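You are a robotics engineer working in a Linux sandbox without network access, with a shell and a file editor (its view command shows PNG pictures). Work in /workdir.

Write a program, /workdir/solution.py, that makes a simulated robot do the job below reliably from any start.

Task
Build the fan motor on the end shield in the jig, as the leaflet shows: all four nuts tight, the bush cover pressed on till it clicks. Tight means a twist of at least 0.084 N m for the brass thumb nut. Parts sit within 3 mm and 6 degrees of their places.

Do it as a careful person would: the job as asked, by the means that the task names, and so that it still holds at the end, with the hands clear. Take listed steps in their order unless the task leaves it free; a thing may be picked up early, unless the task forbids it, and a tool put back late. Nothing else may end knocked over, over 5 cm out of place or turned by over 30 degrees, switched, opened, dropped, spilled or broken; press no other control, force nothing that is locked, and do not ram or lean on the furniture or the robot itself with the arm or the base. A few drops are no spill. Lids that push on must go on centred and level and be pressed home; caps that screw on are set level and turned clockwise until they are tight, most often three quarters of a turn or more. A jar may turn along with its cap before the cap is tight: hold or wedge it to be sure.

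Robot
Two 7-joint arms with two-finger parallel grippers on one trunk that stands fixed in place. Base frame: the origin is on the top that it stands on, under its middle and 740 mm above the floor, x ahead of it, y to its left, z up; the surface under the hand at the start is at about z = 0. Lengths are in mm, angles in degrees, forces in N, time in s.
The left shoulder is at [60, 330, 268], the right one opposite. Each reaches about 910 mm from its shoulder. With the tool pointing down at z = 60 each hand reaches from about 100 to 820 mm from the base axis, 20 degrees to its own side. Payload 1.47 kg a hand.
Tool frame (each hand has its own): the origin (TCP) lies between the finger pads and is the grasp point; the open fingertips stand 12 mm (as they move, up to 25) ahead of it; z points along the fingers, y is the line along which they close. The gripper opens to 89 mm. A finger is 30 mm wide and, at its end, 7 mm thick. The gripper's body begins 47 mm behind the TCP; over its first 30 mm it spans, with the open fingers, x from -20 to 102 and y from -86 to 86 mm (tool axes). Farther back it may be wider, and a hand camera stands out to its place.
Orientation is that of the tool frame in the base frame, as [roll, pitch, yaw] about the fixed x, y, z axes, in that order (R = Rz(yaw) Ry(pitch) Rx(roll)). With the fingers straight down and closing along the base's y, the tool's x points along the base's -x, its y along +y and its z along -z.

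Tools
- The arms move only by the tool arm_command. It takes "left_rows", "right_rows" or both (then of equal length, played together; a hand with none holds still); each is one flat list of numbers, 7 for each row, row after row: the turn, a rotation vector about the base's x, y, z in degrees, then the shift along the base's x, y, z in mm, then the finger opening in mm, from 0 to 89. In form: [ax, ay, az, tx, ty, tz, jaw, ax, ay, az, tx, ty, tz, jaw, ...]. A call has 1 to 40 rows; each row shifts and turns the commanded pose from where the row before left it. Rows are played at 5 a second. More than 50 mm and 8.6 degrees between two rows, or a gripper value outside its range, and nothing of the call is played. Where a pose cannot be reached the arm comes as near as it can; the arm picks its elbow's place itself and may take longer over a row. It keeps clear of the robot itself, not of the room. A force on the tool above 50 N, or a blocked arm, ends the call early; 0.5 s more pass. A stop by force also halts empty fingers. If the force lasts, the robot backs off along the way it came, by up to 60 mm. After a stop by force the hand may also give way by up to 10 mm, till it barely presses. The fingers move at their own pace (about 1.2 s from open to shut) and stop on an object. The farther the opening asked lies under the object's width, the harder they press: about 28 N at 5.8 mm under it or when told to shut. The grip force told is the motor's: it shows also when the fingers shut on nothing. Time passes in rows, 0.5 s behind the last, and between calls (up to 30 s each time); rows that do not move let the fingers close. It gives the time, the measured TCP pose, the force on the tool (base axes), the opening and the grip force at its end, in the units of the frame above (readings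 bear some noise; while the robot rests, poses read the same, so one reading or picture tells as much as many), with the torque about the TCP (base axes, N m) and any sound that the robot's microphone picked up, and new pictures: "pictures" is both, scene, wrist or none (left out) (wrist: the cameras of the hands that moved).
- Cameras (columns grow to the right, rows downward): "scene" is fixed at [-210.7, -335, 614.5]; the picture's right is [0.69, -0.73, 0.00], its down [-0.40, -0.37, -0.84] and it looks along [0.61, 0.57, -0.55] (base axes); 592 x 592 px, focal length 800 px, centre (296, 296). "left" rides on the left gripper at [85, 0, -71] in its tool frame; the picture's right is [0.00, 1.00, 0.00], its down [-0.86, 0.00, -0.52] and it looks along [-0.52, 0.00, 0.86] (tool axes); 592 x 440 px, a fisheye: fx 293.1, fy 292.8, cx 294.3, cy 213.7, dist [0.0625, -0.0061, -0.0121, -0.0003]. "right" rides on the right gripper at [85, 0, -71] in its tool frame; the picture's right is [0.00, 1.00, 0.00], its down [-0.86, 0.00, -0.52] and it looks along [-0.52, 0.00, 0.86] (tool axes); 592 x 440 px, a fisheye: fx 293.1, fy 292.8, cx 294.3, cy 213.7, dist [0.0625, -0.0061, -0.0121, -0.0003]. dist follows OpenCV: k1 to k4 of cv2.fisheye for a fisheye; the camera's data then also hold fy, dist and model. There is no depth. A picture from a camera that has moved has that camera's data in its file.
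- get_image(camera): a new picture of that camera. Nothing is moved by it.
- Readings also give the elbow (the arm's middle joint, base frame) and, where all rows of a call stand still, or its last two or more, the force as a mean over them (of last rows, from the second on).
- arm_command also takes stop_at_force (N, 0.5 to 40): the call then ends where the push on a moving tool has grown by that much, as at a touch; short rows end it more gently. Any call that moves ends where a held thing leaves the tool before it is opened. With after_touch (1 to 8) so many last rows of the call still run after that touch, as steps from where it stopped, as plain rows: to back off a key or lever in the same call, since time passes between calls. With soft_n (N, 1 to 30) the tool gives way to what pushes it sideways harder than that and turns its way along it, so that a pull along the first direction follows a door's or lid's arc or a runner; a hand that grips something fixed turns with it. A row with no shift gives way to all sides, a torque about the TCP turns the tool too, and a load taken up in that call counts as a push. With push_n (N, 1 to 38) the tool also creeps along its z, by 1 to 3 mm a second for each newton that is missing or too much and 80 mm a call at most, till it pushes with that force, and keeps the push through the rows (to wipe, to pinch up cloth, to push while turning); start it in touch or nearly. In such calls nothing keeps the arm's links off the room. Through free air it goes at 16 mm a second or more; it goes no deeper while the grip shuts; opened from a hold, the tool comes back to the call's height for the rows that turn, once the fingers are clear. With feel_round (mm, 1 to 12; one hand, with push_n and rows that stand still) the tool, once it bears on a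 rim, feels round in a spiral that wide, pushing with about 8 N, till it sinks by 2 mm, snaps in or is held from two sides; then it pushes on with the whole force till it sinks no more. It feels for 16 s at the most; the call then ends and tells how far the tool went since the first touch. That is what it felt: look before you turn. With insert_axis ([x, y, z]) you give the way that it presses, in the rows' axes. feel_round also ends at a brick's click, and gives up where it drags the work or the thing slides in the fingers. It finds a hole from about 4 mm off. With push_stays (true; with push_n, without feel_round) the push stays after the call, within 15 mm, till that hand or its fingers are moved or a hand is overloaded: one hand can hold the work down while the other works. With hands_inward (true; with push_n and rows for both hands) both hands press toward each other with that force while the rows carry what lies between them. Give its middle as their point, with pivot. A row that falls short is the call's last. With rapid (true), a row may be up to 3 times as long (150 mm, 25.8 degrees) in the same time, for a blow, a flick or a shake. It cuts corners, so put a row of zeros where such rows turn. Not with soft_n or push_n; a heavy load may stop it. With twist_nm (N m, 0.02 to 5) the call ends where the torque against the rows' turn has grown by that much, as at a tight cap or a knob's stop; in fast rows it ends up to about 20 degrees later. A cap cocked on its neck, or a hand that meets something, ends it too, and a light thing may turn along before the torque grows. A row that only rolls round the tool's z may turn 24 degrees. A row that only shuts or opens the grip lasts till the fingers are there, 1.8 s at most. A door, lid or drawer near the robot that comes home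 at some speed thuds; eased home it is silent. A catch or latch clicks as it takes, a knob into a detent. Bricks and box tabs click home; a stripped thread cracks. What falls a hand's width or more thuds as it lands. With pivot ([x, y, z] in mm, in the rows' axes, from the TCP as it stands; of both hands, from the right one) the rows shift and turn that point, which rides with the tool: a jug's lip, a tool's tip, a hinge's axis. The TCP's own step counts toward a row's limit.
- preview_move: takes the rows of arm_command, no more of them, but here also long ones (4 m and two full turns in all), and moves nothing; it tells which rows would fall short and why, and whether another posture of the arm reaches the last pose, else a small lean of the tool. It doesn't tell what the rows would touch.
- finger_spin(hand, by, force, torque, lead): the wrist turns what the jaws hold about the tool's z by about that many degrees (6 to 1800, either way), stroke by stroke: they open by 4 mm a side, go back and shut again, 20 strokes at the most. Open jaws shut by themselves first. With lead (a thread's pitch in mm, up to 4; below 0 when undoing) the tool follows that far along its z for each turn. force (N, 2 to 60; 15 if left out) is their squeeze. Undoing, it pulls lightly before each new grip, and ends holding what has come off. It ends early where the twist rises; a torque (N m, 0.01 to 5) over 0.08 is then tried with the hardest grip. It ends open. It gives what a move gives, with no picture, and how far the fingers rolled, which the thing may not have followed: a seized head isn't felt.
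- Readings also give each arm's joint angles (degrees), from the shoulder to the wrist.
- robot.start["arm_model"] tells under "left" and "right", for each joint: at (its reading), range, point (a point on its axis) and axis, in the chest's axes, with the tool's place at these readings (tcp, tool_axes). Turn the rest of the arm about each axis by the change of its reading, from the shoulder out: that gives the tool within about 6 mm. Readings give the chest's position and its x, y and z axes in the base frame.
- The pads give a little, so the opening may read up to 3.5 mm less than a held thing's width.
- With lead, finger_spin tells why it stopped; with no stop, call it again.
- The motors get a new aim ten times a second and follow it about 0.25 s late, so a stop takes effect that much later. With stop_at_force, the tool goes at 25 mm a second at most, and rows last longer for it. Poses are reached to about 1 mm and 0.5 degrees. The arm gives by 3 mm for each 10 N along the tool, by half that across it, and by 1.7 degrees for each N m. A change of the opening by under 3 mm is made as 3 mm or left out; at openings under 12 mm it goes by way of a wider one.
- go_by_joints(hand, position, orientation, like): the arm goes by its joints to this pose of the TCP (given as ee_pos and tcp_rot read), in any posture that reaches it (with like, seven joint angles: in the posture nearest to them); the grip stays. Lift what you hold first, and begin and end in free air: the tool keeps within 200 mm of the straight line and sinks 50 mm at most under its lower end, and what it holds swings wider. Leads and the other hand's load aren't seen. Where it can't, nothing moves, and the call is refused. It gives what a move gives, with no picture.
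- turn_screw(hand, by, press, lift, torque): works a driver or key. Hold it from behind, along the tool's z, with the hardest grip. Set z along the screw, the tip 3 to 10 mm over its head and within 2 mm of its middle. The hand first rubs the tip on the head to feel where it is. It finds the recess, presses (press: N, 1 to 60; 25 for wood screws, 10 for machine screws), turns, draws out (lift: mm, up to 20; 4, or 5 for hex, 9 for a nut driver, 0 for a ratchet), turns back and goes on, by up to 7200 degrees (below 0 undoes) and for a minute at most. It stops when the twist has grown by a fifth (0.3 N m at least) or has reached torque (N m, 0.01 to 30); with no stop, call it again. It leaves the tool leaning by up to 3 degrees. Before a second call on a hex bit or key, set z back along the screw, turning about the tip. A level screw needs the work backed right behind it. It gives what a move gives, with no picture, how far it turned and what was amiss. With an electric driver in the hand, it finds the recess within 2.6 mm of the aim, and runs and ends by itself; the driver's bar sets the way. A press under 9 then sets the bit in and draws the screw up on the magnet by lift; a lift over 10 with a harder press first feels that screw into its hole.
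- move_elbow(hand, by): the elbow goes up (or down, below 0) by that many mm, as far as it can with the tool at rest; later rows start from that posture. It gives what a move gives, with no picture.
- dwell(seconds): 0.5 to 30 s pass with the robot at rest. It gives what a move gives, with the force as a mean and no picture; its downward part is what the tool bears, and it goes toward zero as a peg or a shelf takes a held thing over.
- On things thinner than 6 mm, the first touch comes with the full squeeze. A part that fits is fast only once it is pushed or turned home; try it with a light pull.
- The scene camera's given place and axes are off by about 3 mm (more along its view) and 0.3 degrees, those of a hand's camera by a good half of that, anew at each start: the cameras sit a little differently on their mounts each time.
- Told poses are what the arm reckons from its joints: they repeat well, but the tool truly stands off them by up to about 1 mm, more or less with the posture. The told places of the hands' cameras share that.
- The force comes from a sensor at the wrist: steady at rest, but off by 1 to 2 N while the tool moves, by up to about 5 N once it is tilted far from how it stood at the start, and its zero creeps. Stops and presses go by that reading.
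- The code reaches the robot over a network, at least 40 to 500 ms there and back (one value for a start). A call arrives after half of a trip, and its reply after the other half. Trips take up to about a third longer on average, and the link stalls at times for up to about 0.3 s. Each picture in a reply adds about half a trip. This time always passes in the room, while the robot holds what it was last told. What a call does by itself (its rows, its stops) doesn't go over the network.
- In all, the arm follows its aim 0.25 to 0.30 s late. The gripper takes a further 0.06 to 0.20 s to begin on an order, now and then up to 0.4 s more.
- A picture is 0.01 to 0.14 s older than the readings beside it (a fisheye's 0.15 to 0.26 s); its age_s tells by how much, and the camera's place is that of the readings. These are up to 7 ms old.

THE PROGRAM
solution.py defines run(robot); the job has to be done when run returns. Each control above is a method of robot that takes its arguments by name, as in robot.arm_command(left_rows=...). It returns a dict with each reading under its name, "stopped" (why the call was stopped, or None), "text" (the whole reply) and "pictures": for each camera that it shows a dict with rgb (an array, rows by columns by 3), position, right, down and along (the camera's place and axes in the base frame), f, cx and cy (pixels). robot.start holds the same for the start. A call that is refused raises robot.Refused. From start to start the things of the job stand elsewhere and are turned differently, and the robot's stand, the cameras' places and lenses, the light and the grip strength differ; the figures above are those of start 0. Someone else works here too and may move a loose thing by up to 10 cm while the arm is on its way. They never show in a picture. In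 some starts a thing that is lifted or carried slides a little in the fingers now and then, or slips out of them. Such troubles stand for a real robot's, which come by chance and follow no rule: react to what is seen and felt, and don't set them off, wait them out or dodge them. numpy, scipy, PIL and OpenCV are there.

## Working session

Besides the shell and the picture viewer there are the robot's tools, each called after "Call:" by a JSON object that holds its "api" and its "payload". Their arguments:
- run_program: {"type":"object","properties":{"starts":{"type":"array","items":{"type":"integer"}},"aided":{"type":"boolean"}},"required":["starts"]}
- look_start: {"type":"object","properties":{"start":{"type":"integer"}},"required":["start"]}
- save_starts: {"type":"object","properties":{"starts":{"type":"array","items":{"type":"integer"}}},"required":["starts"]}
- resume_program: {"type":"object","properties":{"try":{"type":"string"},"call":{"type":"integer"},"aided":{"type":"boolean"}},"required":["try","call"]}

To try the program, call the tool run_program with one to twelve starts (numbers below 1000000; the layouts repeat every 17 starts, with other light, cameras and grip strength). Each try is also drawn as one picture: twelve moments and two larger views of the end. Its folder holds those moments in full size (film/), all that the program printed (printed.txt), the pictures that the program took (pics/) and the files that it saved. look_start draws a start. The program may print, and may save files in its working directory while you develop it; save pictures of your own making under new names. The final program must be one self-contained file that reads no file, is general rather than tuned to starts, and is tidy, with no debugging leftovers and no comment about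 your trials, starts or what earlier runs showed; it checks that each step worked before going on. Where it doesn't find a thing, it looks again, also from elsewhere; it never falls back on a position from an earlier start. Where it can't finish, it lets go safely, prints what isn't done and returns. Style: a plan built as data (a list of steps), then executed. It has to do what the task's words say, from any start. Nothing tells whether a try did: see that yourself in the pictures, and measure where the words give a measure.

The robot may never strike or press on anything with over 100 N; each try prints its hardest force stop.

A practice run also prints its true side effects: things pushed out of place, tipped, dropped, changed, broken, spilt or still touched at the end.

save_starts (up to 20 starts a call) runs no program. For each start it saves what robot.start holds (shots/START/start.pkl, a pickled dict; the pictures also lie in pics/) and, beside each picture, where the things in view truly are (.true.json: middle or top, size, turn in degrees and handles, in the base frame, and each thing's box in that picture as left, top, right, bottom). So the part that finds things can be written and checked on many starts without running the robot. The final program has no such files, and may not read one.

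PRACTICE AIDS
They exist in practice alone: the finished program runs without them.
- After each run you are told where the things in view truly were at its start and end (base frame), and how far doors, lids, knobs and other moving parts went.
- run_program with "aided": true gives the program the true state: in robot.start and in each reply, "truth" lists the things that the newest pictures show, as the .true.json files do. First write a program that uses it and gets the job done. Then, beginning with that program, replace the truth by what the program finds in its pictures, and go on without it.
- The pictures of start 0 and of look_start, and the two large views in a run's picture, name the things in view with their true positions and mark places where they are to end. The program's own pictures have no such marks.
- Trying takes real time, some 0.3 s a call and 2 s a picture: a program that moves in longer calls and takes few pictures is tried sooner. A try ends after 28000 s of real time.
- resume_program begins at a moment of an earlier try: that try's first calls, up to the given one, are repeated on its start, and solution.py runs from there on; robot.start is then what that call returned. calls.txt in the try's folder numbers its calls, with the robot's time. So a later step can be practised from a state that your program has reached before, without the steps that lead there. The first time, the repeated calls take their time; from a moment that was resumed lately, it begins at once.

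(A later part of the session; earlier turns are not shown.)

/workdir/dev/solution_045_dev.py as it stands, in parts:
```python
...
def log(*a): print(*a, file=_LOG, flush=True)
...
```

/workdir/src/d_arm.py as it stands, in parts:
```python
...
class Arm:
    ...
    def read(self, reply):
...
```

```bash
cd /workdir; for s in 0 1 2 3 4 5 6 7; do echo "== $s"; grep -E "PROBE|TAKE|TROUBLE|RESULT|INSPECT.*None" runs/047_start$s/log.txt | cut -c1-190 | awk '{print}' | head -60; done | grep -v "^ TAKE . use \(felt\|washer\).*ax\[0.0, 0.0, 1.0\] yaw-\?[0-9]* \[.*42\." | head -230
```

```text
== 0
PROBE 14 over cover call 62
 TAKE l use cover@[173.5 169.3   8.2] ax[0.0, 0.0, 1.0] yaw-0 [-54. 203.  33.   9. -45.] > [-70. 481.  25. -94.  68.]
 TAKE l use cover@[ 223.8 -125.9    8.2] ax[-0.0, -0.0, -1.0] yaw-0 [-70. 491.  31.  -5. -25.] > [-72. 400.  25. -92.  68.]
 TAKE l use cover@[160.4 -46.2  17. ] ax[0.96, 0.27, 0.0] yaw15 [-73. 389.  33.  89.  -0.] > [-73. 396.  30. -61.  68.]
 TAKE l use cover@[170.7 -52.3   8.2] ax[-0.0, 0.0, -1.0] yaw-134 [-74. 405.  31.  14. -25.] > [-80. 440.  25. -92.  68.]
 TAKE l use cover@[ 115.8 -105.3   17. ] ax[-0.99, -0.13, 0.0] yaw-82 [-84. 439.  33. -88.   0.] > [-73. 436.  30. -61.  68.]
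 TAKE l use cover@[178.  -95.    8.2] ax[-0.0, -0.0, 1.0] yaw-44 [-74. 441.  32.  15.  -0.] > [-15. 249. 116.  15.   0.]
RESULT over cover  => HELD tilt 0 off [-0. -1.  0.] []
PROBE 7 over front shield call 260
 TAKE l use front shield@[356.3  47.9  12.5] ax[0.0, 0.0, 1.0] yaw53 [-43. 418.  30.   6. -45.] > [-63. 505.  31. -63.  68.]
 TAKE l use front shield@[312.9 -94.1  12.5] ax[0.0, 0.0, -1.0] yaw-124 [-59. 499.  28.  25. -25.] > [-50. 479.  34.  60.  68.]
 TAKE l use front shield@[378.6 -35.6  29. ] ax[0.99, 0.17, 0.0] yaw100 [-48. 491.  42.  57.  -0.] > [-50. 478.  37.  60.  68.]
 TAKE l use front shield@[380.  -35.3  12.5] ax[-0.0, -0.0, 1.0] yaw100 [-49. 486.  34.  59.   0.] > [-15. 249.  98.  15.   0.]
RESULT over front shield jig[  13. -359.   13.] tilt 180 => HELD tilt 0 off [ 1. -0. -0.] []
PROBE 6 bar washer call 380
 TAKE l use washer@[419.3 429.1  21.5] ax[0.0, 0.0, 1.0] yaw-0 [ 15. 373.  44.  -0.  -0.] > [-15. 249. 101.  15.   0.]
 INSPECT washer@[420.7 428.   21.5] ax[0.0, 0.0, 1.0] yaw-0 -> None score 0.29 TRUE [424.0, 460.0, 10.0] yaw 49.0 tilt 0 z [8.0, 11.0]
 TAKE l use washer@[423.5 459.3   9.5] ax[0.0, 0.0, 1.0] yaw-0 [ 20. 386.  35.  70.   0.] > [-15. 249. 104.  15.   0.]
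 TROUBLE the fingers did not close on the washer
 INSPECT washer@[420.7 428.   21.5] ax[0.0, 0.0, 1.0] yaw-0 -> None score 0.34 TRUE [419.0, 458.0, 10.0] yaw 44.0 tilt 0 z [8.0, 11.0]
 TAKE l use washer@[418.2 457.7   9.5] ax[0.0, 0.0, 1.0] yaw-0 [ 20. 380.  35.  55.  -0.] > [-15. 249. 104.  15.   0.]
RESULT bar washer jig[124. 196.  10.] tilt 0 => HELD tilt 0 off [ 0.  0. -0.] ['the fingers did not close on the washer']
PROBE 15 plate collar call 860
 TAKE l use collar@[364.4 139.4   8. ] ax[0.0, 0.0, 1.0] yaw-0 [-32. 359.  29.   2.  -0.] > [-15. 249. 130.  15.   0.]
 TAKE l use collar@[357.2 208.7  28. ] ax[0.0, 0.0, 1.0] yaw-0 [-22. 321.  49.   7.   0.] > [-15. 249. 130.  15.   0.]
RESULT plate collar jig[ 58. -56.  28.] tilt 0 => HELD tilt 0 off [ 0. -1.  0.] []
PROBE 2 plate felt ring call 1109
 TAKE l use felt ring@[420.5 484.6  22.9] ax[0.0, 0.0, 1.0] yaw-0 [ 23. 392.  44.  67.   0.] > [-15. 249.  53.  15.   0.]
 INSPECT felt ring@[333.2 321.4  23. ] ax[0.0, 0.0, 1.0] yaw-0 -> None score 0.48 TRUE [335.0, 317.0, 27.0] yaw 159.0 tilt 19 z [18.0, 36.0]
 INSPECT felt ring@[420.7 483.   22.9] ax[0.0, 0.0, 1.0] yaw-0 -> None score 0.30 TRUE [420.0, 539.0, 23.0] yaw -90.0 tilt 0 z [20.0, 26.0]
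 INSPECT felt ring@[420.7 483.   22.9] ax[0.0, 0.0, 1.0] yaw-0 -> None score 0.40 TRUE [420.0, 539.0, 23.0] yaw -90.0 tilt 0 z [20.0, 26.0]
RESULT plate felt ring jig[35. 53. 27.] tilt 19 => FAILED the felt ring is not to be seen []
== 1
PROBE 14 over cover call 60
 TAKE l use cover@[ 191.1 -152.3    8.2] ax[0.0, 0.0, 1.0] yaw-0 [-74. 501.  33.  74. -45.] > [ 18. 385.  25.  64.  68.]
 TAKE l use cover@[414.2 438.6   8.2] ax[-0.0, 0.0, -1.0] yaw0 [ 17. 377.  31.  -2. -25.] > [ 20. 393.  25.  62.  68.]
 TAKE l use cover@[430.7 487.   17. ] ax[0.14, 0.99, 0.0] yaw172 [ 24. 408.  33.  57.   0.] > [ 21. 396.  30.  61.  68.]
 TAKE l use cover@[431.5 476.4   8.2] ax[0.0, 0.0, 1.0] yaw172 [ 22. 399.  32.   0.  -0.] > [-59. 369. 116. -31.   0.]
RESULT over cover  => HELD tilt 0 off [-0. -0.  1.] []
PROBE 7 over front shield call 182
RESULT over front shield ? => FAILED probe cannot overturn []
PROBE 2 bar felt ring call 193
 TAKE l use felt ring@[370.5 233.6  22.9] ax[0.0, 0.0, 1.0] yaw0 [-17. 325.  44.   2.  -0.] > [-59. 369.  53. -31.   0.]
 TAKE l use felt ring@[368.6 158.3  11. ] ax[0.0, 0.0, 1.0] yaw0 [-29. 353.  35. -61.  -0.] > [-59. 369.  56. -31.   0.]
RESULT bar felt ring jig[119. 145.  11.] tilt 0 => HELD tilt 0 off [-1.  0.  0.] []
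PROBE 8 plate nut call 483
 TAKE l use nut@[355.7  89.4   6.3] ax[-0.17, 0.99, 0.0] yaw100 [-40. 390.  27. -40.   0.] > [-88. 440.  28. -92.  68.]
 TAKE l SHIFT nut@[357.5  89.3   6.3] ax[-0.25, 0.97, 0.0] yaw105 [-39. 383.  27.  54.   0.] > [-57. 520.  27.  -1.   0.]
 TAKE r use nut@[ 340.6 -107.     6.3] ax[0.87, 0.5, -0.0] yaw120 [ 38. 369.  27.  -8.  -0.] > [ 12. 400.  28.  92.  68.]
 TAKE r use nut@[ 448.6 -233.3    8.5] ax[0.0, -0.0, 1.0] yaw104 [ 14. 400.  32.   0.  -0.] > [ 63. 361. 116.  28.   0.]
 TAKE l use nut@[247.2 -46.8  28.5] ax[0.0, 0.0, 1.0] yaw-0 [-64. 421.  52. -26.  -0.] > [-64. 378. 116. -26.   0.]
RESULT plate nut jig[ -3. -59.  29.] tilt 0 => HELD tilt 0 off [-1.  1. -0.] []
PROBE 8 plate nut call 854
 TAKE l use nut@[ 191.7 -131.5    8.5] ax[-0.0, -0.0, 1.0] yaw-119 [-74. 480.  32.  15.  -0.] > [-64. 378. 116. -26.   0.]
 TAKE r SHIFT nut@[280.   63.6  28.5] ax[0.0, 0.0, 1.0] yaw0 [ 61. 460.  52.  29.  -0.] > [ 69. 487.  32. -44.   0.]
 TAKE r use nut@[223.6 121.2   8.5] ax[-0.0, -0.0, 1.0] yaw-65 [ 70. 480.  32.   0.   0.] > [ 63. 361. 116.  28.   0.]
RESULT plate nut jig[32. 50. 29.] tilt 0 => HELD tilt 0 off [ 0. -0.  0.] []
== 2
PROBE 14 over cover call 60
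 TAKE l use cover@[ 289.8 -235.3    8.2] ax[0.0, 0.0, 1.0] yaw0 [-67. 611.  33.  82. -45.] > [-86. 441.  25. -94.  68.]
 TAKE l use cover@[  87.4 -117.3    8.2] ax[-0.0, -0.0, -1.0] yaw-0 [-86. 450.  31.  71. -25.] > [  7. 513.  25. -61.  68.]
 TAKE l use cover@[580.3 378.5  17. ] ax[0.59, -0.81, -0.0] yaw36 [  4. 528.  33. -58.  -0.] > [  7. 516.  30. -61.  68.]
 TAKE l use cover@[574.8 384.8   8.2] ax[-0.0, 0.0, 1.0] yaw36 [  6. 518.  32.  -0.   0.] > [-48. 359. 116. -42.   0.]
RESULT over cover  => HELD tilt 0 off [ 1. -0. -0.] []
PROBE 7 over front shield call 195
 TAKE l use front shield@[106.9   7.8  12.5] ax[0.0, 0.0, 1.0] yaw52 [-80. 319.  30. 132. -45.] > [ 34. 385.  31.  64.  68.]
 TAKE l use front shield@[389.7 516.6  12.5] ax[0.0, 0.0, -1.0] yaw-142 [ 30. 384.  28.   9. -25.] > [ 30. 399.  34.  60.  68.]
 TAKE l use front shield@[407.  541.7  29. ] ax[0.0, 1.0, 0.0] yaw180 [ 33. 412.  42.  57.  -0.] > [ 30. 398.  37.  60.  68.]
 TAKE l use front shield@[405.8 535.3  12.5] ax[0.0, 0.0, 1.0] yaw-180 [ 31. 402.  34. -31.  -0.] > [-48. 359.  98. -42.   0.]
RESULT over front shield  => HELD tilt 0 off [-0.  0.  1.] []
PROBE 6 bar washer call 313
 INSPECT washer@[418.3 230.6  21.5] ax[0.0, 0.0, 1.0] yaw-0 -> None score 0.36 TRUE [424.0, 311.0, 10.0] yaw -135.0 tilt 0 z [8.0, 11.0]
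 TAKE l SHIFT washer@[424.4 311.2   9.5] ax[0.0, 0.0, 1.0] yaw0 [  -4.  364.   35. -101.    0.] > [ 22. 325.  27.   0.   0.]
 TROUBLE the washer has slipped
RESULT bar washer jig[123. 247.  10.] tilt 0 => HELD tilt 0 off [ 0.  0. -0.] ['the washer has slipped']
PROBE 14 plate cover call 628
 TAKE l use cover@[577.6 384.8   8.2] ax[-0.0, 0.0, 1.0] yaw-84 [  6. 520.  32.  -0.   0.] > [-48. 359. 116. -42.   0.]
 INSPECT cover@[350.2 108.7  28.2] ax[0.0, 0.0, 1.0] yaw0 -> None score 0.37 TRUE [349.0, 108.0, 32.0] yaw 133.0 tilt 16 z [19.0, 46.0]
 INSPECT cover@[349.6 108.7  28.2] ax[0.0, 0.0, 1.0] yaw-0 -> None score 0.30 TRUE [349.0, 108.0, 32.0] yaw 133.0 tilt 16 z [19.0, 46.0]
RESULT plate cover jig[48. 44. 32.] tilt 16 => FAILED the cover is not to be seen []
PROBE 8 plate nut call 1374
 TAKE r use nut@[341.3 -97.5   6.3] ax[-0.67, -0.74, 0.0] yaw-132 [ 40. 376.  27.   8.  -0.] > [ 37. 394.  28.  61.  68.]
 TAKE r use nut@[375.5 -85.6   8.5] ax[0.0, 0.0, 1.0] yaw98 [ 38. 399.  32.   0.   0.] > [ 60. 430. 116.  30.   0.]
 INSPECT nut@[351.5 -13.5   8.5] ax[0.0, 0.0, 1.0] yaw-0 -> None score 0.20 TRUE [356.0, -2.0, 29.0] yaw -148.0 tilt 0 z [20.0, 37.0]
 INSPECT nut@[351.6 -13.8   8.5] ax[0.0, 0.0, 1.0] yaw-0 -> None score 0.11 TRUE [356.0, -2.0, 29.0] yaw -148.0 tilt 0 z [20.0, 37.0]
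 INSPECT nut@[351.5 -13.8   8.5] ax[0.0, 0.0, 1.0] yaw-0 -> None score 0.09 TRUE [356.0, -2.0, 29.0] yaw -148.0 tilt 0 z [20.0, 37.0]
 INSPECT nut@[351.2 -13.3   8.5] ax[0.0, 0.0, 1.0] yaw0 -> None score 0.15 TRUE [356.0, -2.0, 29.0] yaw -148.0 tilt 0 z [20.0, 37.0]
 INSPECT nut@[352.  -13.1   8.5] ax[0.0, 0.0, 1.0] yaw-0 -> None score 0.12 TRUE [356.0, -2.0, 29.0] yaw -148.0 tilt 0 z [20.0, 37.0]
 INSPECT nut@[351.1 -14.1   8.5] ax[0.0, 0.0, 1.0] yaw0 -> None score 0.09 TRUE [356.0, -2.0, 29.0] yaw -148.0 tilt 0 z [20.0, 37.0]
 TROUBLE the nut is not clearly seen
 INSPECT nut@[351.3 -13.7   8.5] ax[0.0, 0.0, 1.0] yaw0 -> None score 0.09 TRUE [356.0, -2.0, 29.0] yaw -148.0 tilt 0 z [20.0, 37.0]
 INSPECT nut@[350.7 -13.4   8.5] ax[0.0, 0.0, 1.0] yaw0 -> None score 0.19 TRUE [356.0, -2.0, 29.0] yaw -148.0 tilt 0 z [20.0, 37.0]
 INSPECT nut@[351.2 -13.2   8.5] ax[0.0, 0.0, 1.0] yaw0 -> None score 0.17 TRUE [356.0, -2.0, 29.0] yaw -148.0 tilt 0 z [20.0, 37.0]
 INSPECT nut@[351.2 -13.2   8.5] ax[0.0, 0.0, 1.0] yaw-0 -> None score 0.24 TRUE [356.0, -2.0, 29.0] yaw -148.0 tilt 0 z [20.0, 37.0]
 INSPECT nut@[351.2 -13.6   8.5] ax[0.0, 0.0, 1.0] yaw0 -> None score 0.20 TRUE [356.0, -2.0, 29.0] yaw -148.0 tilt 0 z [20.0, 37.0]
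 INSPECT nut@[351.6 -14.2   8.5] ax[0.0, 0.0, 1.0] yaw0 -> None score 0.10 TRUE [356.0, -2.0, 29.0] yaw -148.0 tilt 0 z [20.0, 37.0]
 TROUBLE the nut is not clearly seen
 INSPECT nut@[351.4 -13.2   8.5] ax[0.0, 0.0, 1.0] yaw-0 -> None score 0.30 TRUE [356.0, -2.0, 29.0] yaw -148.0 tilt 0 z [20.0, 37.0]
 INSPECT nut@[351.6 -13.9   8.5] ax[0.0, 0.0, 1.0] yaw-0 -> None score 0.12 TRUE [356.0, -2.0, 29.0] yaw -148.0 tilt 0 z [20.0, 37.0]
 INSPECT nut@[351.4 -13.3   8.5] ax[0.0, 0.0, 1.0] yaw0 -> None score 0.17 TRUE [356.0, -2.0, 29.0] yaw -148.0 tilt 0 z [20.0, 37.0]
 INSPECT nut@[351.3 -15.1   8.5] ax[0.0, 0.0, 1.0] yaw0 -> None score 0.08 TRUE [356.0, -2.0, 29.0] yaw -148.0 tilt 0 z [20.0, 37.0]
 INSPECT nut@[351.2 -13.2   8.5] ax[0.0, 0.0, 1.0] yaw0 -> None score 0.20 TRUE [356.0, -2.0, 29.0] yaw -148.0 tilt 0 z [20.0, 37.0]
 INSPECT nut@[351.3 -13.4   8.5] ax[0.0, 0.0, 1.0] yaw-0 -> None score 0.13 TRUE [356.0, -2.0, 29.0] yaw -148.0 tilt 0 z [20.0, 37.0]
 TROUBLE the nut is not clearly seen
 INSPECT nut@[351.3 -13.9   8.5] ax[0.0, 0.0, 1.0] yaw-0 -> None score 0.11 TRUE [356.0, -2.0, 29.0] yaw -148.0 tilt 0 z [20.0, 37.0]
 INSPECT nut@[351.1 -13.8   8.5] ax[0.0, 0.0, 1.0] yaw0 -> None score 0.09 TRUE [356.0, -2.0, 29.0] yaw -148.0 tilt 0 z [20.0, 37.0]
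 INSPECT nut@[351.5 -13.7   8.5] ax[0.0, 0.0, 1.0] yaw-0 -> None score 0.14 TRUE [356.0, -2.0, 29.0] yaw -148.0 tilt 0 z [20.0, 37.0]
 INSPECT nut@[351.4 -13.4   8.5] ax[0.0, 0.0, 1.0] yaw0 -> None score 0.18 TRUE [356.0, -2.0, 29.0] yaw -148.0 tilt 0 z [20.0, 37.0]
 INSPECT nut@[351.4 -13.6   8.5] ax[0.0, 0.0, 1.0] yaw0 -> None score 0.12 TRUE [356.0, -2.0, 29.0] yaw -148.0 tilt 0 z [20.0, 37.0]
 TROUBLE the nut is out of reach
 TROUBLE the nut is out of reach
RESULT plate nut jig[ 56. -66.  29.] tilt 0 => FAILED gave up ['the nut is not clearly seen', 'the nut is not clearly seen', 'the nut is not clearly seen', 'the nut is out of reach', 'the nu
== 3
PROBE 14 over cover call 65
 TAKE l use cover@[396.1 -83.5   8.2] ax[0.0, 0.0, 1.0] yaw-0 [-50. 537.  33.  50. -45.] > [-61. 504.  25.  63.  68.]
 TAKE l use cover@[ 315.7 -110.5    8.2] ax[-0.0, -0.0, -1.0] yaw-0 [-60. 516.  31.  -0. -25.] > [-59. 513.  25.  61.  68.]
 TAKE r use cover@[ 342.5 -114.    17. ] ax[1.0, 0.03, -0.0] yaw91 [ 36. 365.  33. -35.   0.] > [ 37. 396.  30.  61.  68.]
 TAKE l use cover@[376.1 -86.1   8.2] ax[0.0, -0.0, 1.0] yaw-172 [-53. 523.  32.   1.   0.] > [-31. 222. 116.  31.   0.]
RESULT over cover  => HELD tilt 0 off [-0. -0. -0.] []
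PROBE 7 over front shield call 209
 TAKE l use front shield@[237.8 379.4  12.5] ax[0.0, 0.0, 1.0] yaw66 [ 14. 192.  30. -38. -45.] > [ 50. 385.  31. -64.  68.]
 TAKE l use front shield@[282.2 639.4  12.5] ax[0.0, 0.0, -1.0] yaw-126 [ 54. 386.  28.  -0. -25.] > [ 62. 400.  34.  90.  68.]
 TAKE l use front shield@[238.4 688.4  29. ] ax[-0.87, 0.48, 0.0] yaw-119 [ 65. 401.  42.  86.   0.] > [ 62. 400.  37.  90.  68.]
 TAKE l use front shield@[233.5 690.6  12.5] ax[0.0, 0.0, 1.0] yaw62 [ 64. 400.  34.  -2.   0.] > [-31. 222.  98.  31.   0.]
RESULT over front shield  => HELD tilt 0 off [ 0. -1.  0.] []
PROBE 6 bar washer call 323
 TAKE l use washer@[369.5 379.1  21.5] ax[0.0, 0.0, 1.0] yaw-0 [  9. 313.  44.   6.   0.] > [-31. 222. 101.  31.   0.]
 INSPECT washer@[371.4 379.2  21.5] ax[0.0, 0.0, 1.0] yaw-0 -> None score 0.29 TRUE [367.0, 399.0, 10.0] yaw 45.0 tilt 180 z [8.0, 11.0]
 TAKE l use washer@[366.9 398.7   9.5] ax[0.0, 0.0, 1.0] yaw-0 [ 13. 314.  35.  62.  -0.] > [-31. 222. 104.  31.   0.]
RESULT bar washer jig[117. 185.  10.] tilt 180 => HELD tilt 179 off [1. 2. 1.] []
PROBE 14 plate cover call 599
 TAKE l use cover@[393.8 -68.5   8.2] ax[-0.0, -0.0, 1.0] yaw-140 [-50. 520.  32.   0.  -0.] > [-31. 222. 116.  31.   0.]
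 TAKE l use cover@[268.  276.1  28.2] ax[0.0, 0.0, 1.0] yaw-0 [-15. 215.  52. -75.  -0.] > [-31. 222. 116.  31.   0.]
RESULT plate cover jig[18. 62. 28.] tilt 0 => HELD tilt 0 off [-0. -1. -0.] []
PROBE 6 plate washer call 854
 TAKE l use washer@[310.7 589.9   1.5] ax[-0.0, 0.0, 1.0] yaw-44 [ 46. 361.  27.   0.   0.] > [-31. 222. 104.  31.   0.]
 TAKE l use washer@[283.4 302.9   1.5] ax[0.0, 0.0, 1.0] yaw-0 [ -7. 225.  27. -83.  -0.] > [-31. 222. 104.  31.   0.]
RESULT plate washer  => HELD tilt 180 off [ 0. -1. -0.] []
== 4
PROBE 14 over cover call 56
 TAKE l use cover@[416.3 115.3   8.2] ax[0.0, 0.0, 1.0] yaw0 [ -32.  415.   33. -103.  -45.] > [ 34. 385.  25. -64.  68.]
 TAKE l use cover@[380.5 543.8   8.2] ax[0.0, -0.0, -1.0] yaw0 [ 34. 392.  31.  -4. -25.] > [ 32. 393.  25. -62.  68.]
 TAKE l use cover@[416.6 534.4  17. ] ax[0.86, -0.51, 0.0] yaw59 [ 29. 417.  33. -59.  -0.] > [ 31. 396.  30. -61.  68.]
 TAKE l use cover@[407.7 529.2   8.2] ax[0.0, -0.0, 1.0] yaw60 [ 30. 401.  32.   0.  -0.] > [-28. 303. 116. -17.   0.]
RESULT over cover  => HELD tilt 0 off [-1. -1. -0.] []
PROBE 7 over front shield call 182
 TAKE l use front shield@[ 61.6 178.6  12.5] ax[0.0, 0.0, 1.0] yaw-1 [-93. 152.  30. -88. -45.] > [ 34. 481.  31. -94.  68.]
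 TAKE l use front shield@[443.3 618.6  12.5] ax[0.0, 0.0, -1.0] yaw-155 [ 37. 485.  28. -12. -25.] > [ 30. 479.  34. -60.  68.]
 TAKE l use front shield@[484.4 564.2  29. ] ax[0.87, -0.5, 0.0] yaw60 [ 28. 490.  42. -58.   0.] > [ 30. 520.  37. -90.  68.]
 TAKE l use front shield@[517.6 577.7  12.5] ax[0.0, 0.0, 1.0] yaw30 [ 28. 520.  34.   1.   0.] > [-28. 303.  98. -17.   0.]
RESULT over front shield jig[-223.  388.   13.] tilt 180 => HELD tilt 0 off [ 0. -0. -0.] []
PROBE 6 bar washer call 311
 TAKE l use washer@[529.7 218.8  21.5] ax[0.0, 0.0, 1.0] yaw-45 [-13. 483.  44.  -1.  -0.] > [-28. 303. 101. -17.   0.]
 INSPECT washer@[528.6 220.3  21.5] ax[0.0, 0.0, 1.0] yaw-45 -> None score 0.30 TRUE [589.0, 275.0, 10.0] yaw -90.0 tilt 0 z [8.0, 11.0]
 TAKE l use washer@[589.7 274.7   9.5] ax[0.0, 0.0, 1.0] yaw0 [ -6. 533.  35.  51.   0.] > [-28. 303. 104. -17.   0.]
RESULT bar washer jig[123. 247.  10.] tilt 0 => HELD tilt 0 off [-0. -0.  0.] []
PROBE 5 plate spacer call 564
 TAKE l use spacer@[458.9 154.5   6. ] ax[0.0, 0.0, 1.0] yaw0 [-24. 436.  28.   9.  -0.] > [-28. 303.  93. -17.   0.]
 TAKE l SHIFT spacer@[301.6 142.7  26. ] ax[0.0, 0.0, 1.0] yaw0 [-40. 305.  48. -95.  -0.] > [-50. 290.  28.   0.   0.]
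 TAKE l use spacer@[240.2 115.    5.9] ax[0.0, -0.0, 1.0] yaw-140 [-50. 281.  28.   0.  -0.] > [-28. 303.  93. -17.   0.]
RESULT plate spacer jig[ 13. -51.  26.] tilt 0 => HELD tilt 0 off [ 0. -1.  1.] []
PROBE 8 plate nut call 795
 TAKE l use nut@[233.7 227.1   6.3] ax[-0.92, 0.38, 0.0] yaw158 [-30. 213.  27.   8.  -0.] > [ 39. 394.  28. -61.  68.]
 TAKE l SHIFT nut@[234.6 226.5   6.3] ax[-0.95, 0.32, 0.0] yaw161 [-28. 201.  31.  99. -30.] > [  8. 290.  31.  -2. -30.]
 TAKE l SHIFT nut@[372.5 298.4   6.3] ax[-0.97, 0.25, 0.0] yaw165 [ -5. 304.  27.  -9.  -0.] > [ 14. 318.  27.   0.   0.]
 TAKE l use nut@[476.  251.3   6.3] ax[0.51, 0.86, 0.0] yaw59 [ -9. 427.  27.  68.  -0.] > [ 39. 394.  28. -61.  68.]
 TAKE l use nut@[375.3 576.3   8.5] ax[0.0, 0.0, 1.0] yaw-0 [ 38. 400.  32.   7.   0.] > [-31. 275. 116. -14.   0.]
 TAKE l SHIFT nut@[348.9 368.6   6.3] ax[0.14, -0.99, 0.0] yaw-82 [  8. 291.  27.   0.  -0.] > [ -3. 274.  27. -44.   0.]
 TAKE l use nut@[332.5 315.1   6.3] ax[-0.73, -0.68, -0.0] yaw133 [ -1. 281.  27.  44.   0.] > [ 39. 394.  28. -61.  68.]
 TAKE l use nut@[375.7 576.3   8.5] ax[-0.0, 0.0, 1.0] yaw-22 [ 38. 400.  32.  -0.   0.] > [-31. 275. 116. -14.   0.]
RESULT plate nut jig[-3. 62. 29.] tilt 0 jig[-114.  144.    7.] tilt 90 => HELD tilt 0 off [ 1. -0. -0.] []
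== 5
PROBE 14 over cover call 61
 TAKE l use cover@[378.8  18.8   8.2] ax[0.0, 0.0, 1.0] yaw0 [-45. 447.  33. -75. -45.] > [-86. 464.  25. -64.  68.]
RESULT over cover ? => FAILED the fingers did not close on the cover []
PROBE 7 over front shield call 89
RESULT over front shield ? => FAILED probe cannot overturn []
PROBE 2 bar felt ring call 101
 TAKE l use felt ring@[568.6 256.8  22.9] ax[0.0, 0.0, 1.0] yaw-45 [ -8. 514.  44.  53.   0.] > [-28. 303.  53. -17.   0.]
 INSPECT felt ring@[567.8 255.3  22.9] ax[0.0, 0.0, 1.0] yaw-45 -> None score 0.25 TRUE [592.0, 277.0, 11.0] yaw -150.0 tilt 0 z [8.0, 14.0]
 INSPECT felt ring@[567.8 255.3  22.9] ax[0.0, 0.0, 1.0] yaw-45 -> None score 0.28 TRUE [592.0, 277.0, 11.0] yaw -150.0 tilt 0 z [8.0, 14.0]
RESULT bar felt ring jig[123. 251.  11.] tilt 0 => FAILED the felt ring is not to be seen []
PROBE 14 plate cover call 757
 TAKE l use cover@[333.9 -23.4   8.2] ax[0.0, 0.0, 1.0] yaw-0 [-52. 447.  32.  52.   0.] > [-28. 303. 116. -17.   0.]
 TAKE l use cover@[393.4 206.2  28.2] ax[0.0, 0.0, 1.0] yaw0 [-20. 356.  52.  35.  -0.] > [-28. 303. 116. -17.   0.]
RESULT plate cover jig[32. 61. 28.] tilt 0 => HELD tilt 0 off [-0.  0.  0.] []
PROBE 6 plate washer call 997
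 TAKE l use washer@[529.6 217.6  21.5] ax[0.0, 0.0, 1.0] yaw-45 [-13. 483.  44.  -2.  -0.] > [-28. 303. 101. -17.   0.]
 TAKE l use washer@[321.1 119.5  21.5] ax[0.0, 0.0, 1.0] yaw-0 [-39. 335.  47. -51.   0.] > [-28. 303. 104. -17.   0.]
 TROUBLE the washer has slipped
 INSPECT washer@[528.8 216.5  21.5] ax[0.0, 0.0, 1.0] yaw-45 -> None score 0.19 TRUE [331.0, 114.0, 22.0] yaw -155.0 tilt 0 z [20.0, 23.0]
 TAKE l use washer@[331.4 114.4  21.5] ax[0.0, 0.0, 1.0] yaw-0 [-38. 347.  47. -52.  -0.] > [-28. 303. 104. -17.   0.]
RESULT plate washer jig[ 43. -52.  22.] tilt 0 => HELD tilt 0 off [0. 1. 0.] ['the washer has slipped']
== 6
PROBE 14 over cover call 71
 TAKE r use cover@[ 397.9 -236.3    8.2] ax[0.0, 0.0, 1.0] yaw0 [ 15. 354.  33. -60. -45.] > [ 10. 425.  25.  64.  68.]
 TAKE r use cover@[ 437.4 -310.2    8.2] ax[0.0, 0.0, 1.0] yaw-0 [  3. 378.  32.  -3.   0.] > [ 70. 417. 116.  19.   0.]
RESULT over cover jig[ 240. -373.    8.] tilt 0 => HELD tilt 0 off [-0.  0. -0.] []
PROBE 7 over front shield call 131
 TAKE r use front shield@[127.7 -58.9  12.5] ax[0.0, 0.0, 1.0] yaw6 [ 74. 283.  30. -68. -45.] > [ 17. 401.  31.  95.  68.]
 TAKE r use front shield@[ 448.6 -228.3   12.5] ax[0.0, 0.0, -1.0] yaw-143 [ 15. 407.  28.  22. -25.] > [ 14. 439.  34. -60.  68.]
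 TAKE r use front shield@[ 494.6 -231.1   29. ] ax[0.69, -0.72, -0.0] yaw44 [ 12. 451.  42. -58.   0.] > [ 14. 438.  37. -60.  68.]
 TAKE r use front shield@[ 495.6 -232.6   12.5] ax[-0.0, 0.0, 1.0] yaw43 [ 13. 446.  34.  31.   0.] > [ 70. 417.  98.  19.   0.]
RESULT over front shield jig[ 252. -290.   13.] tilt 180 => HELD tilt 0 off [-1. -0. -0.] []
PROBE 2 bar felt ring call 258
 TAKE l use felt ring@[319.8 284.1  22.9] ax[0.0, 0.0, 1.0] yaw-0 [-10. 264.  44.  -5.  -0.] > [-62. 301.  53. -28.   0.]
 INSPECT felt ring@[321.9 278.4  22.9] ax[0.0, 0.0, 1.0] yaw-0 -> None score 0.31 TRUE [323.0, 256.0, 11.0] yaw -105.0 tilt 0 z [8.0, 14.0]
 INSPECT felt ring@[321.9 278.4  22.9] ax[0.0, 0.0, 1.0] yaw-0 -> None score 0.26 TRUE [323.0, 256.0, 11.0] yaw -105.0 tilt 0 z [8.0, 14.0]
RESULT bar felt ring jig[122. 194.  11.] tilt 0 => FAILED the felt ring is not to be seen []
PROBE 2 plate felt ring call 940
 INSPECT felt ring@[321.9 278.4  22.9] ax[0.0, 0.0, 1.0] yaw-0 -> None score 0.29 TRUE [323.0, 256.0, 11.0] yaw -105.0 tilt 0 z [8.0, 14.0]
 TAKE l use felt ring@[320.2 338.6  22.9] ax[0.0, 0.0, 1.0] yaw-0 [  2. 260.  44.  -2.  -0.] > [-62. 301.  53. -28.   0.]
 INSPECT felt ring@[321.9 278.4  22.9] ax[0.0, 0.0, 1.0] yaw-0 -> None score 0.32 TRUE [323.0, 256.0, 11.0] yaw -105.0 tilt 0 z [8.0, 14.0]
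 INSPECT felt ring@[322.2 333.4  22.9] ax[0.0, 0.0, 1.0] yaw-0 -> None score 0.29 TRUE [323.0, 256.0, 11.0] yaw -105.0 tilt 0 z [8.0, 14.0]
 INSPECT felt ring@[321.9 278.4  22.9] ax[0.0, 0.0, 1.0] yaw-0 -> None score 0.24 TRUE [323.0, 256.0, 11.0] yaw -105.0 tilt 0 z [8.0, 14.0]
 INSPECT felt ring@[322.2 333.4  22.9] ax[0.0, 0.0, 1.0] yaw-0 -> None score 0.34 TRUE [323.0, 256.0, 11.0] yaw -105.0 tilt 0 z [8.0, 14.0]
RESULT plate felt ring jig[-42.  53.  27.] tilt 20 jig[122. 194.  11.] tilt 0 => FAILED the felt ring is not to be seen []
PROBE 6 plate washer call 1629
 TAKE l use washer@[320.1 228.8  21.5] ax[0.0, 0.0, 1.0] yaw-0 [-21. 279.  44. -39.  -0.] > [-62. 301. 101. -28.   0.]
 TAKE r SHIFT washer@[267.6  35.9  21.5] ax[0.0, 0.0, 1.0] yaw-0 [ 60. 422.  47. -75.   0.] > [ 54. 445.  27.  -0.   0.]
 TAKE r use washer@[318.3  25.6   1.5] ax[0.0, 0.0, 1.0] yaw-36 [ 54. 439.  27.  -0.   0.] > [ 70. 417. 104.  19.   0.]
RESULT plate washer  => HELD tilt 180 off [0. 0. 0.] []
== 7
PROBE 14 over cover call 62
 TAKE l use cover@[155.3 188.7   8.2] ax[0.0, 0.0, 1.0] yaw-0 [-56. 176.  33.  -4. -45.] > [-78. 425.  25. -64.  68.]
 TAKE l use cover@[156.  -83.5   8.2] ax[0.0, 0.0, -1.0] yaw-0 [-76. 430.  31.  31. -25.] > [-80. 440.  25. -92.  68.]
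 TAKE l use cover@[ 115.1 -108.4   17. ] ax[-0.99, -0.11, 0.0] yaw-84 [-84. 442.  33. -89.  -0.] > [-81. 436.  30. -61.  68.]
 TAKE l use cover@[ 119.7 -106.2    8.2] ax[0.0, 0.0, 1.0] yaw-52 [-82. 440.  32.  45.   0.] > [-35. 291. 116.  35.   0.]
RESULT over cover  => HELD tilt 0 off [ 0. -0.  0.] []
```

```bash
cd /workdir; f=runs/047_start0/log.txt; grep -n -i "stopped\|force" $f | cut -c1-330 | head; python3 - <<'E'
import re,numpy as np
L=open('/workdir/runs/047_start0/log.txt').read().split('\n')
for i,l in enumerate(L):
    m=re.search(r'F \[([^\]]*)\]',l)
    if m and np.linalg.norm(np.array(m[1].split(),float))>8: print(i,l[:300])
E
```

```text
508:  . 637 1120s l 1r j0 [421.6 456.8  35.8] F [ 0.9 -0.3  0. ] w 0.0 22.3 e-1/-1 stopped in row 1 (left hand): the force on the tool passed its limit at 87 N (the readings are from after the stop); the commanded pose is now the measured one
895:  . 1126 1966s l 3r j25 [420.4 484.4  44.4] F [0.4 0.5 0.3] w 26.0 4.0 e-20/-11 stopped in row 1 (left hand): the held thing left the tool; the commanded pose is now the measured one
```

```bash
cd /workdir; f=runs/047_start0/log.txt; sed -n 494,514p $f | cut -c1-330; echo; grep -A14 "TAKE l use washer@\[418.2" $f | cut -c1-250; for s in 3 4; do grep -A12 "TAKE l use washer@.*9.5\]" runs/047_start$s/log.txt | cut -c1-250; done;  grep -A14 "TAKE l SHIFT washer@.*9.5\]" runs/047_start2/log.txt | cut -c1-250; grep -A14 "TAKE l use washer@\[321.1" runs/047_start5/log.txt | cut -c1-250
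```

```text
  . 621 1095s r go_by_joints [ 405.8 -318.1  284.8] F [ 0.9 -0.2 -0.3] w 88.8 0.0 e-1/-2
  . 622 1097s r go_by_joints [ 286.  -459.4  340.1] F [ 0.4  0.1 -0.1] w 88.8 0.0 e-0/-2
  . 624 1100s l 1r j33 [189.9 555.7 339.8] F [ 0.9  0.7 -0.3] w 33.1 0.1 e-1/6
  . 626 1102s l go_by_joints [270.6 540.8 252.7] F [0.6 0.7 0.2] w 33.1 0.1 e-1/3
  . 627 1103s l go_by_joints [350.5 499.  164.9] F [ 1.1  0.7 -0.5] w 33.1 0.1 e-0/-0
  . 628 1105s l go_by_joints [420.9 428.5  78.5] F [ 0.7  0.6 -0.3] w 33.1 0.0 e1/-0
  . 629 1106s l 2r j33 picture=wrist [420.8 428.6  78.5] F [ 0.8  0.7 -0.2] w 33.1 0.2 e1/-0
 INSPECT washer@[420.7 428.   21.5] ax[0.0, 0.0, 1.0] yaw-0 -> None score 0.29 TRUE [424.0, 460.0, 10.0] yaw 49.0 tilt 0 z [8.0, 11.0]
  . 632 1109s l go_by_joints [423.5 460.4  65.8] F [ 0.8  0.7 -0.4] w 33.1 0.1 e-1/-0
  . 633 1111s l 2r j33 picture=wrist [423.5 460.   66. ] F [ 0.8  0.8 -0.3] w 33.1 0.1 e-1/-0
 INSPECT washer@[423.4 459.5   9.5] ax[0.0, 0.0, 1.0] yaw-0 -> washer@[423.5 459.3   9.5] ax[0.0, 0.0, 1.0] yaw-0 score 0.51 TRUE [424.0, 460.0, 10.0] yaw 49.0 tilt 0 z [8.0, 11.0]
 TAKE l use washer@[423.5 459.3   9.5] ax[0.0, 0.0, 1.0] yaw-0 [ 20. 386.  35.  70.   0.] > [-15. 249. 104.  15.   0.]
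  . 635 1116s l 8r j33 stop_at=5 [423.4 459.5  34.7] F [ 0.7  0.7 -0.1] w 33.1 0.0 e-1/-1
  . 636 1118s l 6r j33 stop_at=3 [423.4 459.6  32.7] F [0.6 0.6 0.3] w 33.1 0.1 e-1/-1 TOUCH
  . 637 1120s l 1r j0 [421.6 456.8  35.8] F [ 0.9 -0.3  0. ] w 0.0 22.3 e-1/-1 stopped in row 1 (left hand): the force on the tool passed its limit at 87 N (the readings are from after the stop); the commanded pose is now the measured one
  . 638 1121s l 3r j0 [422.6 456.9  35.9] F [ 0.7 -1.9  0.3] w 0.0 21.9 e-1/-1
  . 639 1123s l 1r j33 [422.5 456.9  35.8] F [0.9 0.6 0. ] w 32.8 0.0 e-1/-1
  . 640 1125s l 4r j33 [424.6 459.7  66. ] F [ 0.7  0.5 -0.2] w 32.8 0.0 e-1/-0
 TROUBLE the fingers did not close on the washer
  . 641 1127s l 1r j88 [424.5 459.6  65.6] F [ 0.7  0.5 -0.2] w 88.4 0.2 e-1/-0
  . 643 1130s l go_by_joints [399.3 445.6 172.6] F [ 0.7  0.6 -0.7] w 88.4 0.0 e-0/0

 TAKE l use washer@[418.2 457.7   9.5] ax[0.0, 0.0, 1.0] yaw-0 [ 20. 380.  35.  55.  -0.] > [-15. 249. 104.  15.   0.]
  . 847 1490s l 8r j33 stop_at=5 [417.9 458.   35.2] F [ 0.8  1.1 -0.3] w 32.4 0.1 e-2/-1
  . 848 1492s l 6r j33 stop_at=3 [417.9 458.1  32.8] F [0.5 0.8 0.1] w 32.4 0.1 e-2/-1 TOUCH
  . 849 1493s l 1r j0 [417.7 457.8  33.3] F [-0.9 -0.2  2. ] w 20.8 28.0 e-2/-1
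  . 850 1495s l 3r j0 [417.8 457.9  33.3] F [-0.1 -0.3  1.4] w 20.8 27.6 e-2/-1
  . 851 1497s l 5r j0 [417.9 456.9  66.2] F [ 1.   1.2 -0.6] w 20.8 27.9 e-2/-0
  . 852 1498s l 2r j0 picture=wrist [417.9 456.9  66. ] F [ 0.9  1.1 -0.6] w 20.8 27.7 e-2/-0
RESULT bar washer jig[124. 196.  10.] tilt 0 => HELD tilt 0 off [ 0.  0. -0.] ['the fingers did not close on the washer']
  . 855 1502s l go_by_joints [419.3 317.2  60. ] F [ 1.   1.2 -0.3] w 20.8 27.5 e8/-1 OFF [  2.  -2.   0. 151.   0.  31.  -0.] [ -6.  -2.   8. 151.   1.  31.  -1.]
  . 856 1503s l 1r j0 [419.4 317.5  56.7] F [ 0.9  1.2 -0.4] w 20.8 28.2 e8/-0
  . 857 1505s l 5r j0 stop_at=4 [419.9 317.6  34.5] F [ 0.8  1.2 -0.2] w 20.8 27.1 e8/2
  . 858 1509s l 16r j0 stop_at=2 [419.3 317.8  25.4] F [0.6 1.1 0.1] w 20.8 28.3 e8/4 TOUCH
  . 859 1511s l 1r j33 [419.3 317.8  25.3] F [ 0.8  1.2 -0.2] w 32.8 0.1 e8/4
  . 860 1513s l 6r j33 [419.1 317.5  70.1] F [ 0.6  1.1 -0.6] w 32.8 0.0 e8/-3
PROBE 15 plate collar call 860
 TAKE l use washer@[366.9 398.7   9.5] ax[0.0, 0.0, 1.0] yaw-0 [ 13. 314.  35.  62.  -0.] > [-31. 222. 104.  31.   0.]
  . 584 796s l 8r j33 stop_at=5 [366.2 399.1  35.2] F [-1.   0.  -0.6] w 32.7 0.1 e2/-1
  . 585 797s l 6r j33 stop_at=3 [366.4 399.1  32.6] F [-0.8  0.1 -0.4] w 32.7 0.0 e2/-1 TOUCH
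  . 586 798s l 1r j0 [369.8 399.8  34. ] F [ 4.   1.7 -0.7] w 20.8 28.1 e2/-1
  . 587 800s l 3r j0 [369.8 399.8  34. ] F [ 4.   1.7 -0.7] w 20.8 28.1 e2/-1
  . 588 801s l 5r j0 [363.1 398.   64.6] F [-0.4  0.  -0.6] w 20.8 27.9 e2/-2
  . 589 802s l 1r j0 [367.6 398.8  65.8] F [-0.6 -0.1 -0.5] w 20.8 28.2 e2/-2
  . 590 803s l 2r j0 picture=wrist [367.5 398.8  65.9] F [-0.6 -0.2 -0.6] w 20.8 27.7 e2/-2
RESULT bar washer jig[117. 185.  10.] tilt 180 => HELD tilt 179 off [1. 2. 1.] []
  . 593 804s l 2r j0 [367.8 398.4 110.3] F [-0.8 -0.1 -0.5] w 20.8 27.6 e2/-3
  . 594 807s l go_by_joints [310.9 589.4 110.2] F [-0.6 -0.1 -0.4] w 20.8 28.1 e-2/1
  . 595 808s l 2r j0 [311.2 589.9  56. ] F [-0.5 -0.4 -0.3] w 20.8 28.3 e-2/-0
  . 596 810s l 5r j0 stop_at=4 [311.6 590.2  34.8] F [-0.6 -0.1 -0.8] w 20.8 27.9 e-2/-0
 TAKE l use washer@[589.7 274.7   9.5] ax[0.0, 0.0, 1.0] yaw0 [ -6. 533.  35.  51.   0.] > [-28. 303. 104. -17.   0.]
  . 550 891s l 8r j33 stop_at=5 [589.3 274.1  35. ] F [ 0.  -0.4  0.2] w 33.2 0.1 e-1/-1
  . 551 894s l 6r j33 stop_at=3 [589.2 274.4  33.2] F [-0.5 -0.2  0.7] w 33.2 0.7 e-1/-2 TOUCH
  . 552 896s l 1r j0 [588.9 274.5  33.8] F [-0.2 -1.1  2.5] w 20.5 28.0 e-1/-2
  . 553 897s l 3r j0 [588.9 274.7  33.8] F [-0.1 -0.9  2.6] w 20.5 28.0 e-1/-2
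  . 554 900s l 5r j0 [589.8 275.   65.2] F [-0.2 -0.4  0.1] w 20.5 27.7 e-1/-2
  . 555 901s l 2r j0 picture=wrist [589.8 275.   65.1] F [-0.2 -0.6  0.2] w 20.5 28.4 e-1/-2
RESULT bar washer jig[123. 247.  10.] tilt 0 => HELD tilt 0 off [-0. -0.  0.] []
  . 558 904s l go_by_joints [525.9 362.2  62.6] F [-0.1 -0.3  0. ] w 20.5 27.8 e-1/-2
  . 559 906s l go_by_joints [447.7 427.   59.9] F [-0.1 -0.3 -0.3] w 20.5 28.0 e-3/-1
  . 560 907s l 1r j0 [448.2 426.6  56.4] F [-0.1 -0.4 -0.1] w 20.5 27.7 e-3/-2
  . 561 909s l 5r j0 stop_at=4 [447.8 426.5  34.2] F [-0.2 -0.5  0.1] w 20.5 28.2 e-3/-2
  . 562 913s l 16r j0 stop_at=2 [448.3 426.5  26. ] F [-0.2 -0.4  0.4] w 20.5 27.9 e-3/-3 TOUCH
 TAKE l SHIFT washer@[424.4 311.2   9.5] ax[0.0, 0.0, 1.0] yaw0 [  -4.  364.   35. -101.    0.] > [ 22. 325.  27.   0.   0.]
  . 586 998s l 8r j33 stop_at=5 [423.1 306.4  34.6] F [-0.1 -0.2  0.7] w 33.3 0.1 e-6/-2
  . 587 1000s l 6r j33 stop_at=3 [423.5 306.4  32.8] F [-0.2 -0.4  1.1] w 33.3 0.1 e-6/-2 TOUCH
  . 588 1002s l 1r j0 [425.  306.5  34.2] F [2.4 0.3 2.8] w 20.8 27.9 e-6/-2
  . 589 1003s l 3r j0 [425.  306.5  34.2] F [2.4 0.5 2.9] w 20.8 27.5 e-6/-2
  . 590 1005s l 4r j0 [421.2 306.   64.6] F [-0.2 -0.1  0.6] w 20.8 28.1 e-6/1
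  . 592 1007s l 1r j0 [420.9 306.3  85.7] F [ 0.  -0.5  0.4] w 20.8 28.0 e-6/3
  . 593 1010s l go_by_joints [361.4 452.5  84.8] F [-0.1 -0.5  0.5] w 20.3 27.6 e-3/3
  . 594 1011s l 1r j0 [361.5 451.5  57. ] F [-0.2 -0.1  0.6] w 20.3 27.9 e-3/2
  . 595 1013s l 5r j0 stop_at=4 [361.3 451.8  34.7] F [-0.1 -0.2  1.1] w 20.3 28.0 e-3/0
  . 596 1014s l 16r j0 stop_at=2 [361.5 451.6  32.6] F [-0.4 -0.3  1. ] w 0.0 20.7 e-3/1 stopped in row 5 (left hand): the held thing left the tool; the commanded pose is now the measured one
 TROUBLE the washer has slipped
  . 597 1017s l 1r j88 [361.5 451.6  32.7] F [-0.5 -0.4  1. ] w 87.7 0.0 e-3/1
  . 599 1018s l 1r j88 [360.9 451.4  59.8] F [0.  0.1 0.4] w 87.7 0.0 e-3/3
  . 600 1020s l go_by_joints [383.5 380.7 169.8] F [ 0.2 -0.4  0.6] w 87.7 0.0 e0/-1
 TAKE l use washer@[321.1 119.5  21.5] ax[0.0, 0.0, 1.0] yaw-0 [-39. 335.  47. -51.   0.] > [-28. 303. 104. -17.   0.]
  . 1218 1579s l 8r j33 stop_at=5 [320.5 119.3  47.1] F [ 0.2  1.3 -0.2] w 33.1 0.0 e1/-1
  . 1219 1581s l 6r j33 stop_at=3 [320.6 119.4  45. ] F [-0.3  1.2  0.4] w 33.1 0.0 e1/-0 TOUCH
  . 1220 1582s l 1r j0 [323.3 117.9  46. ] F [ 5.  -0.8 -0.5] w 20.9 28.4 e1/-0
  . 1221 1583s l 3r j0 [323.3 117.9  46. ] F [ 5.1 -0.8 -0.4] w 20.9 28.1 e1/-0
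  . 1222 1584s l 5r j0 [319.2 120.9  62.3] F [-0.2  1.2 -0.1] w 0.0 21.2 e1/-0 stopped in row 3 (left hand): the held thing left the tool; the commanded pose is now the measured one
 TROUBLE the washer has slipped
  . 1223 1587s l 10r j0 [319.4 121.1 140.1] F [-0.1  1.3 -0.4] w 0.0 21.2 e1/-2
  . 1224 1589s l 1r j33 [319.5 121.  140.4] F [-0.1  1.3 -0.3] w 32.8 0.1 e1/-2
  . 1226 1590s l 1r j33 [319.  121.3 153.2] F [ 0.1  1.5 -0.3] w 32.8 0.1 e1/-2
  . 1227 1591s l go_by_joints [425.9 150.1 153.2] F [-0.2  1.1 -0.6] w 32.8 0.0 e-1/1
  . 1228 1593s l go_by_joints [528.3 215.9 153.2] F [ 0.2  1.1 -0.6] w 32.8 0.0 e-1/-1
  . 1229 1594s l 2r j33 [528.5 216.2  78.8] F [ 1.   0.7 -0.9] w 32.8 0.1 e-1/-1
  . 1230 1596s l 2r j33 picture=wrist [529.1 216.8  77.5] F [ 0.   1.  -0.3] w 32.8 0.0 e-1/-1
 INSPECT washer@[528.8 216.5  21.5] ax[0.0, 0.0, 1.0] yaw-45 -> None score 0.19 TRUE [331.0, 114.0, 22.0] yaw -155.0 tilt 0 z [20.0, 23.0]
```

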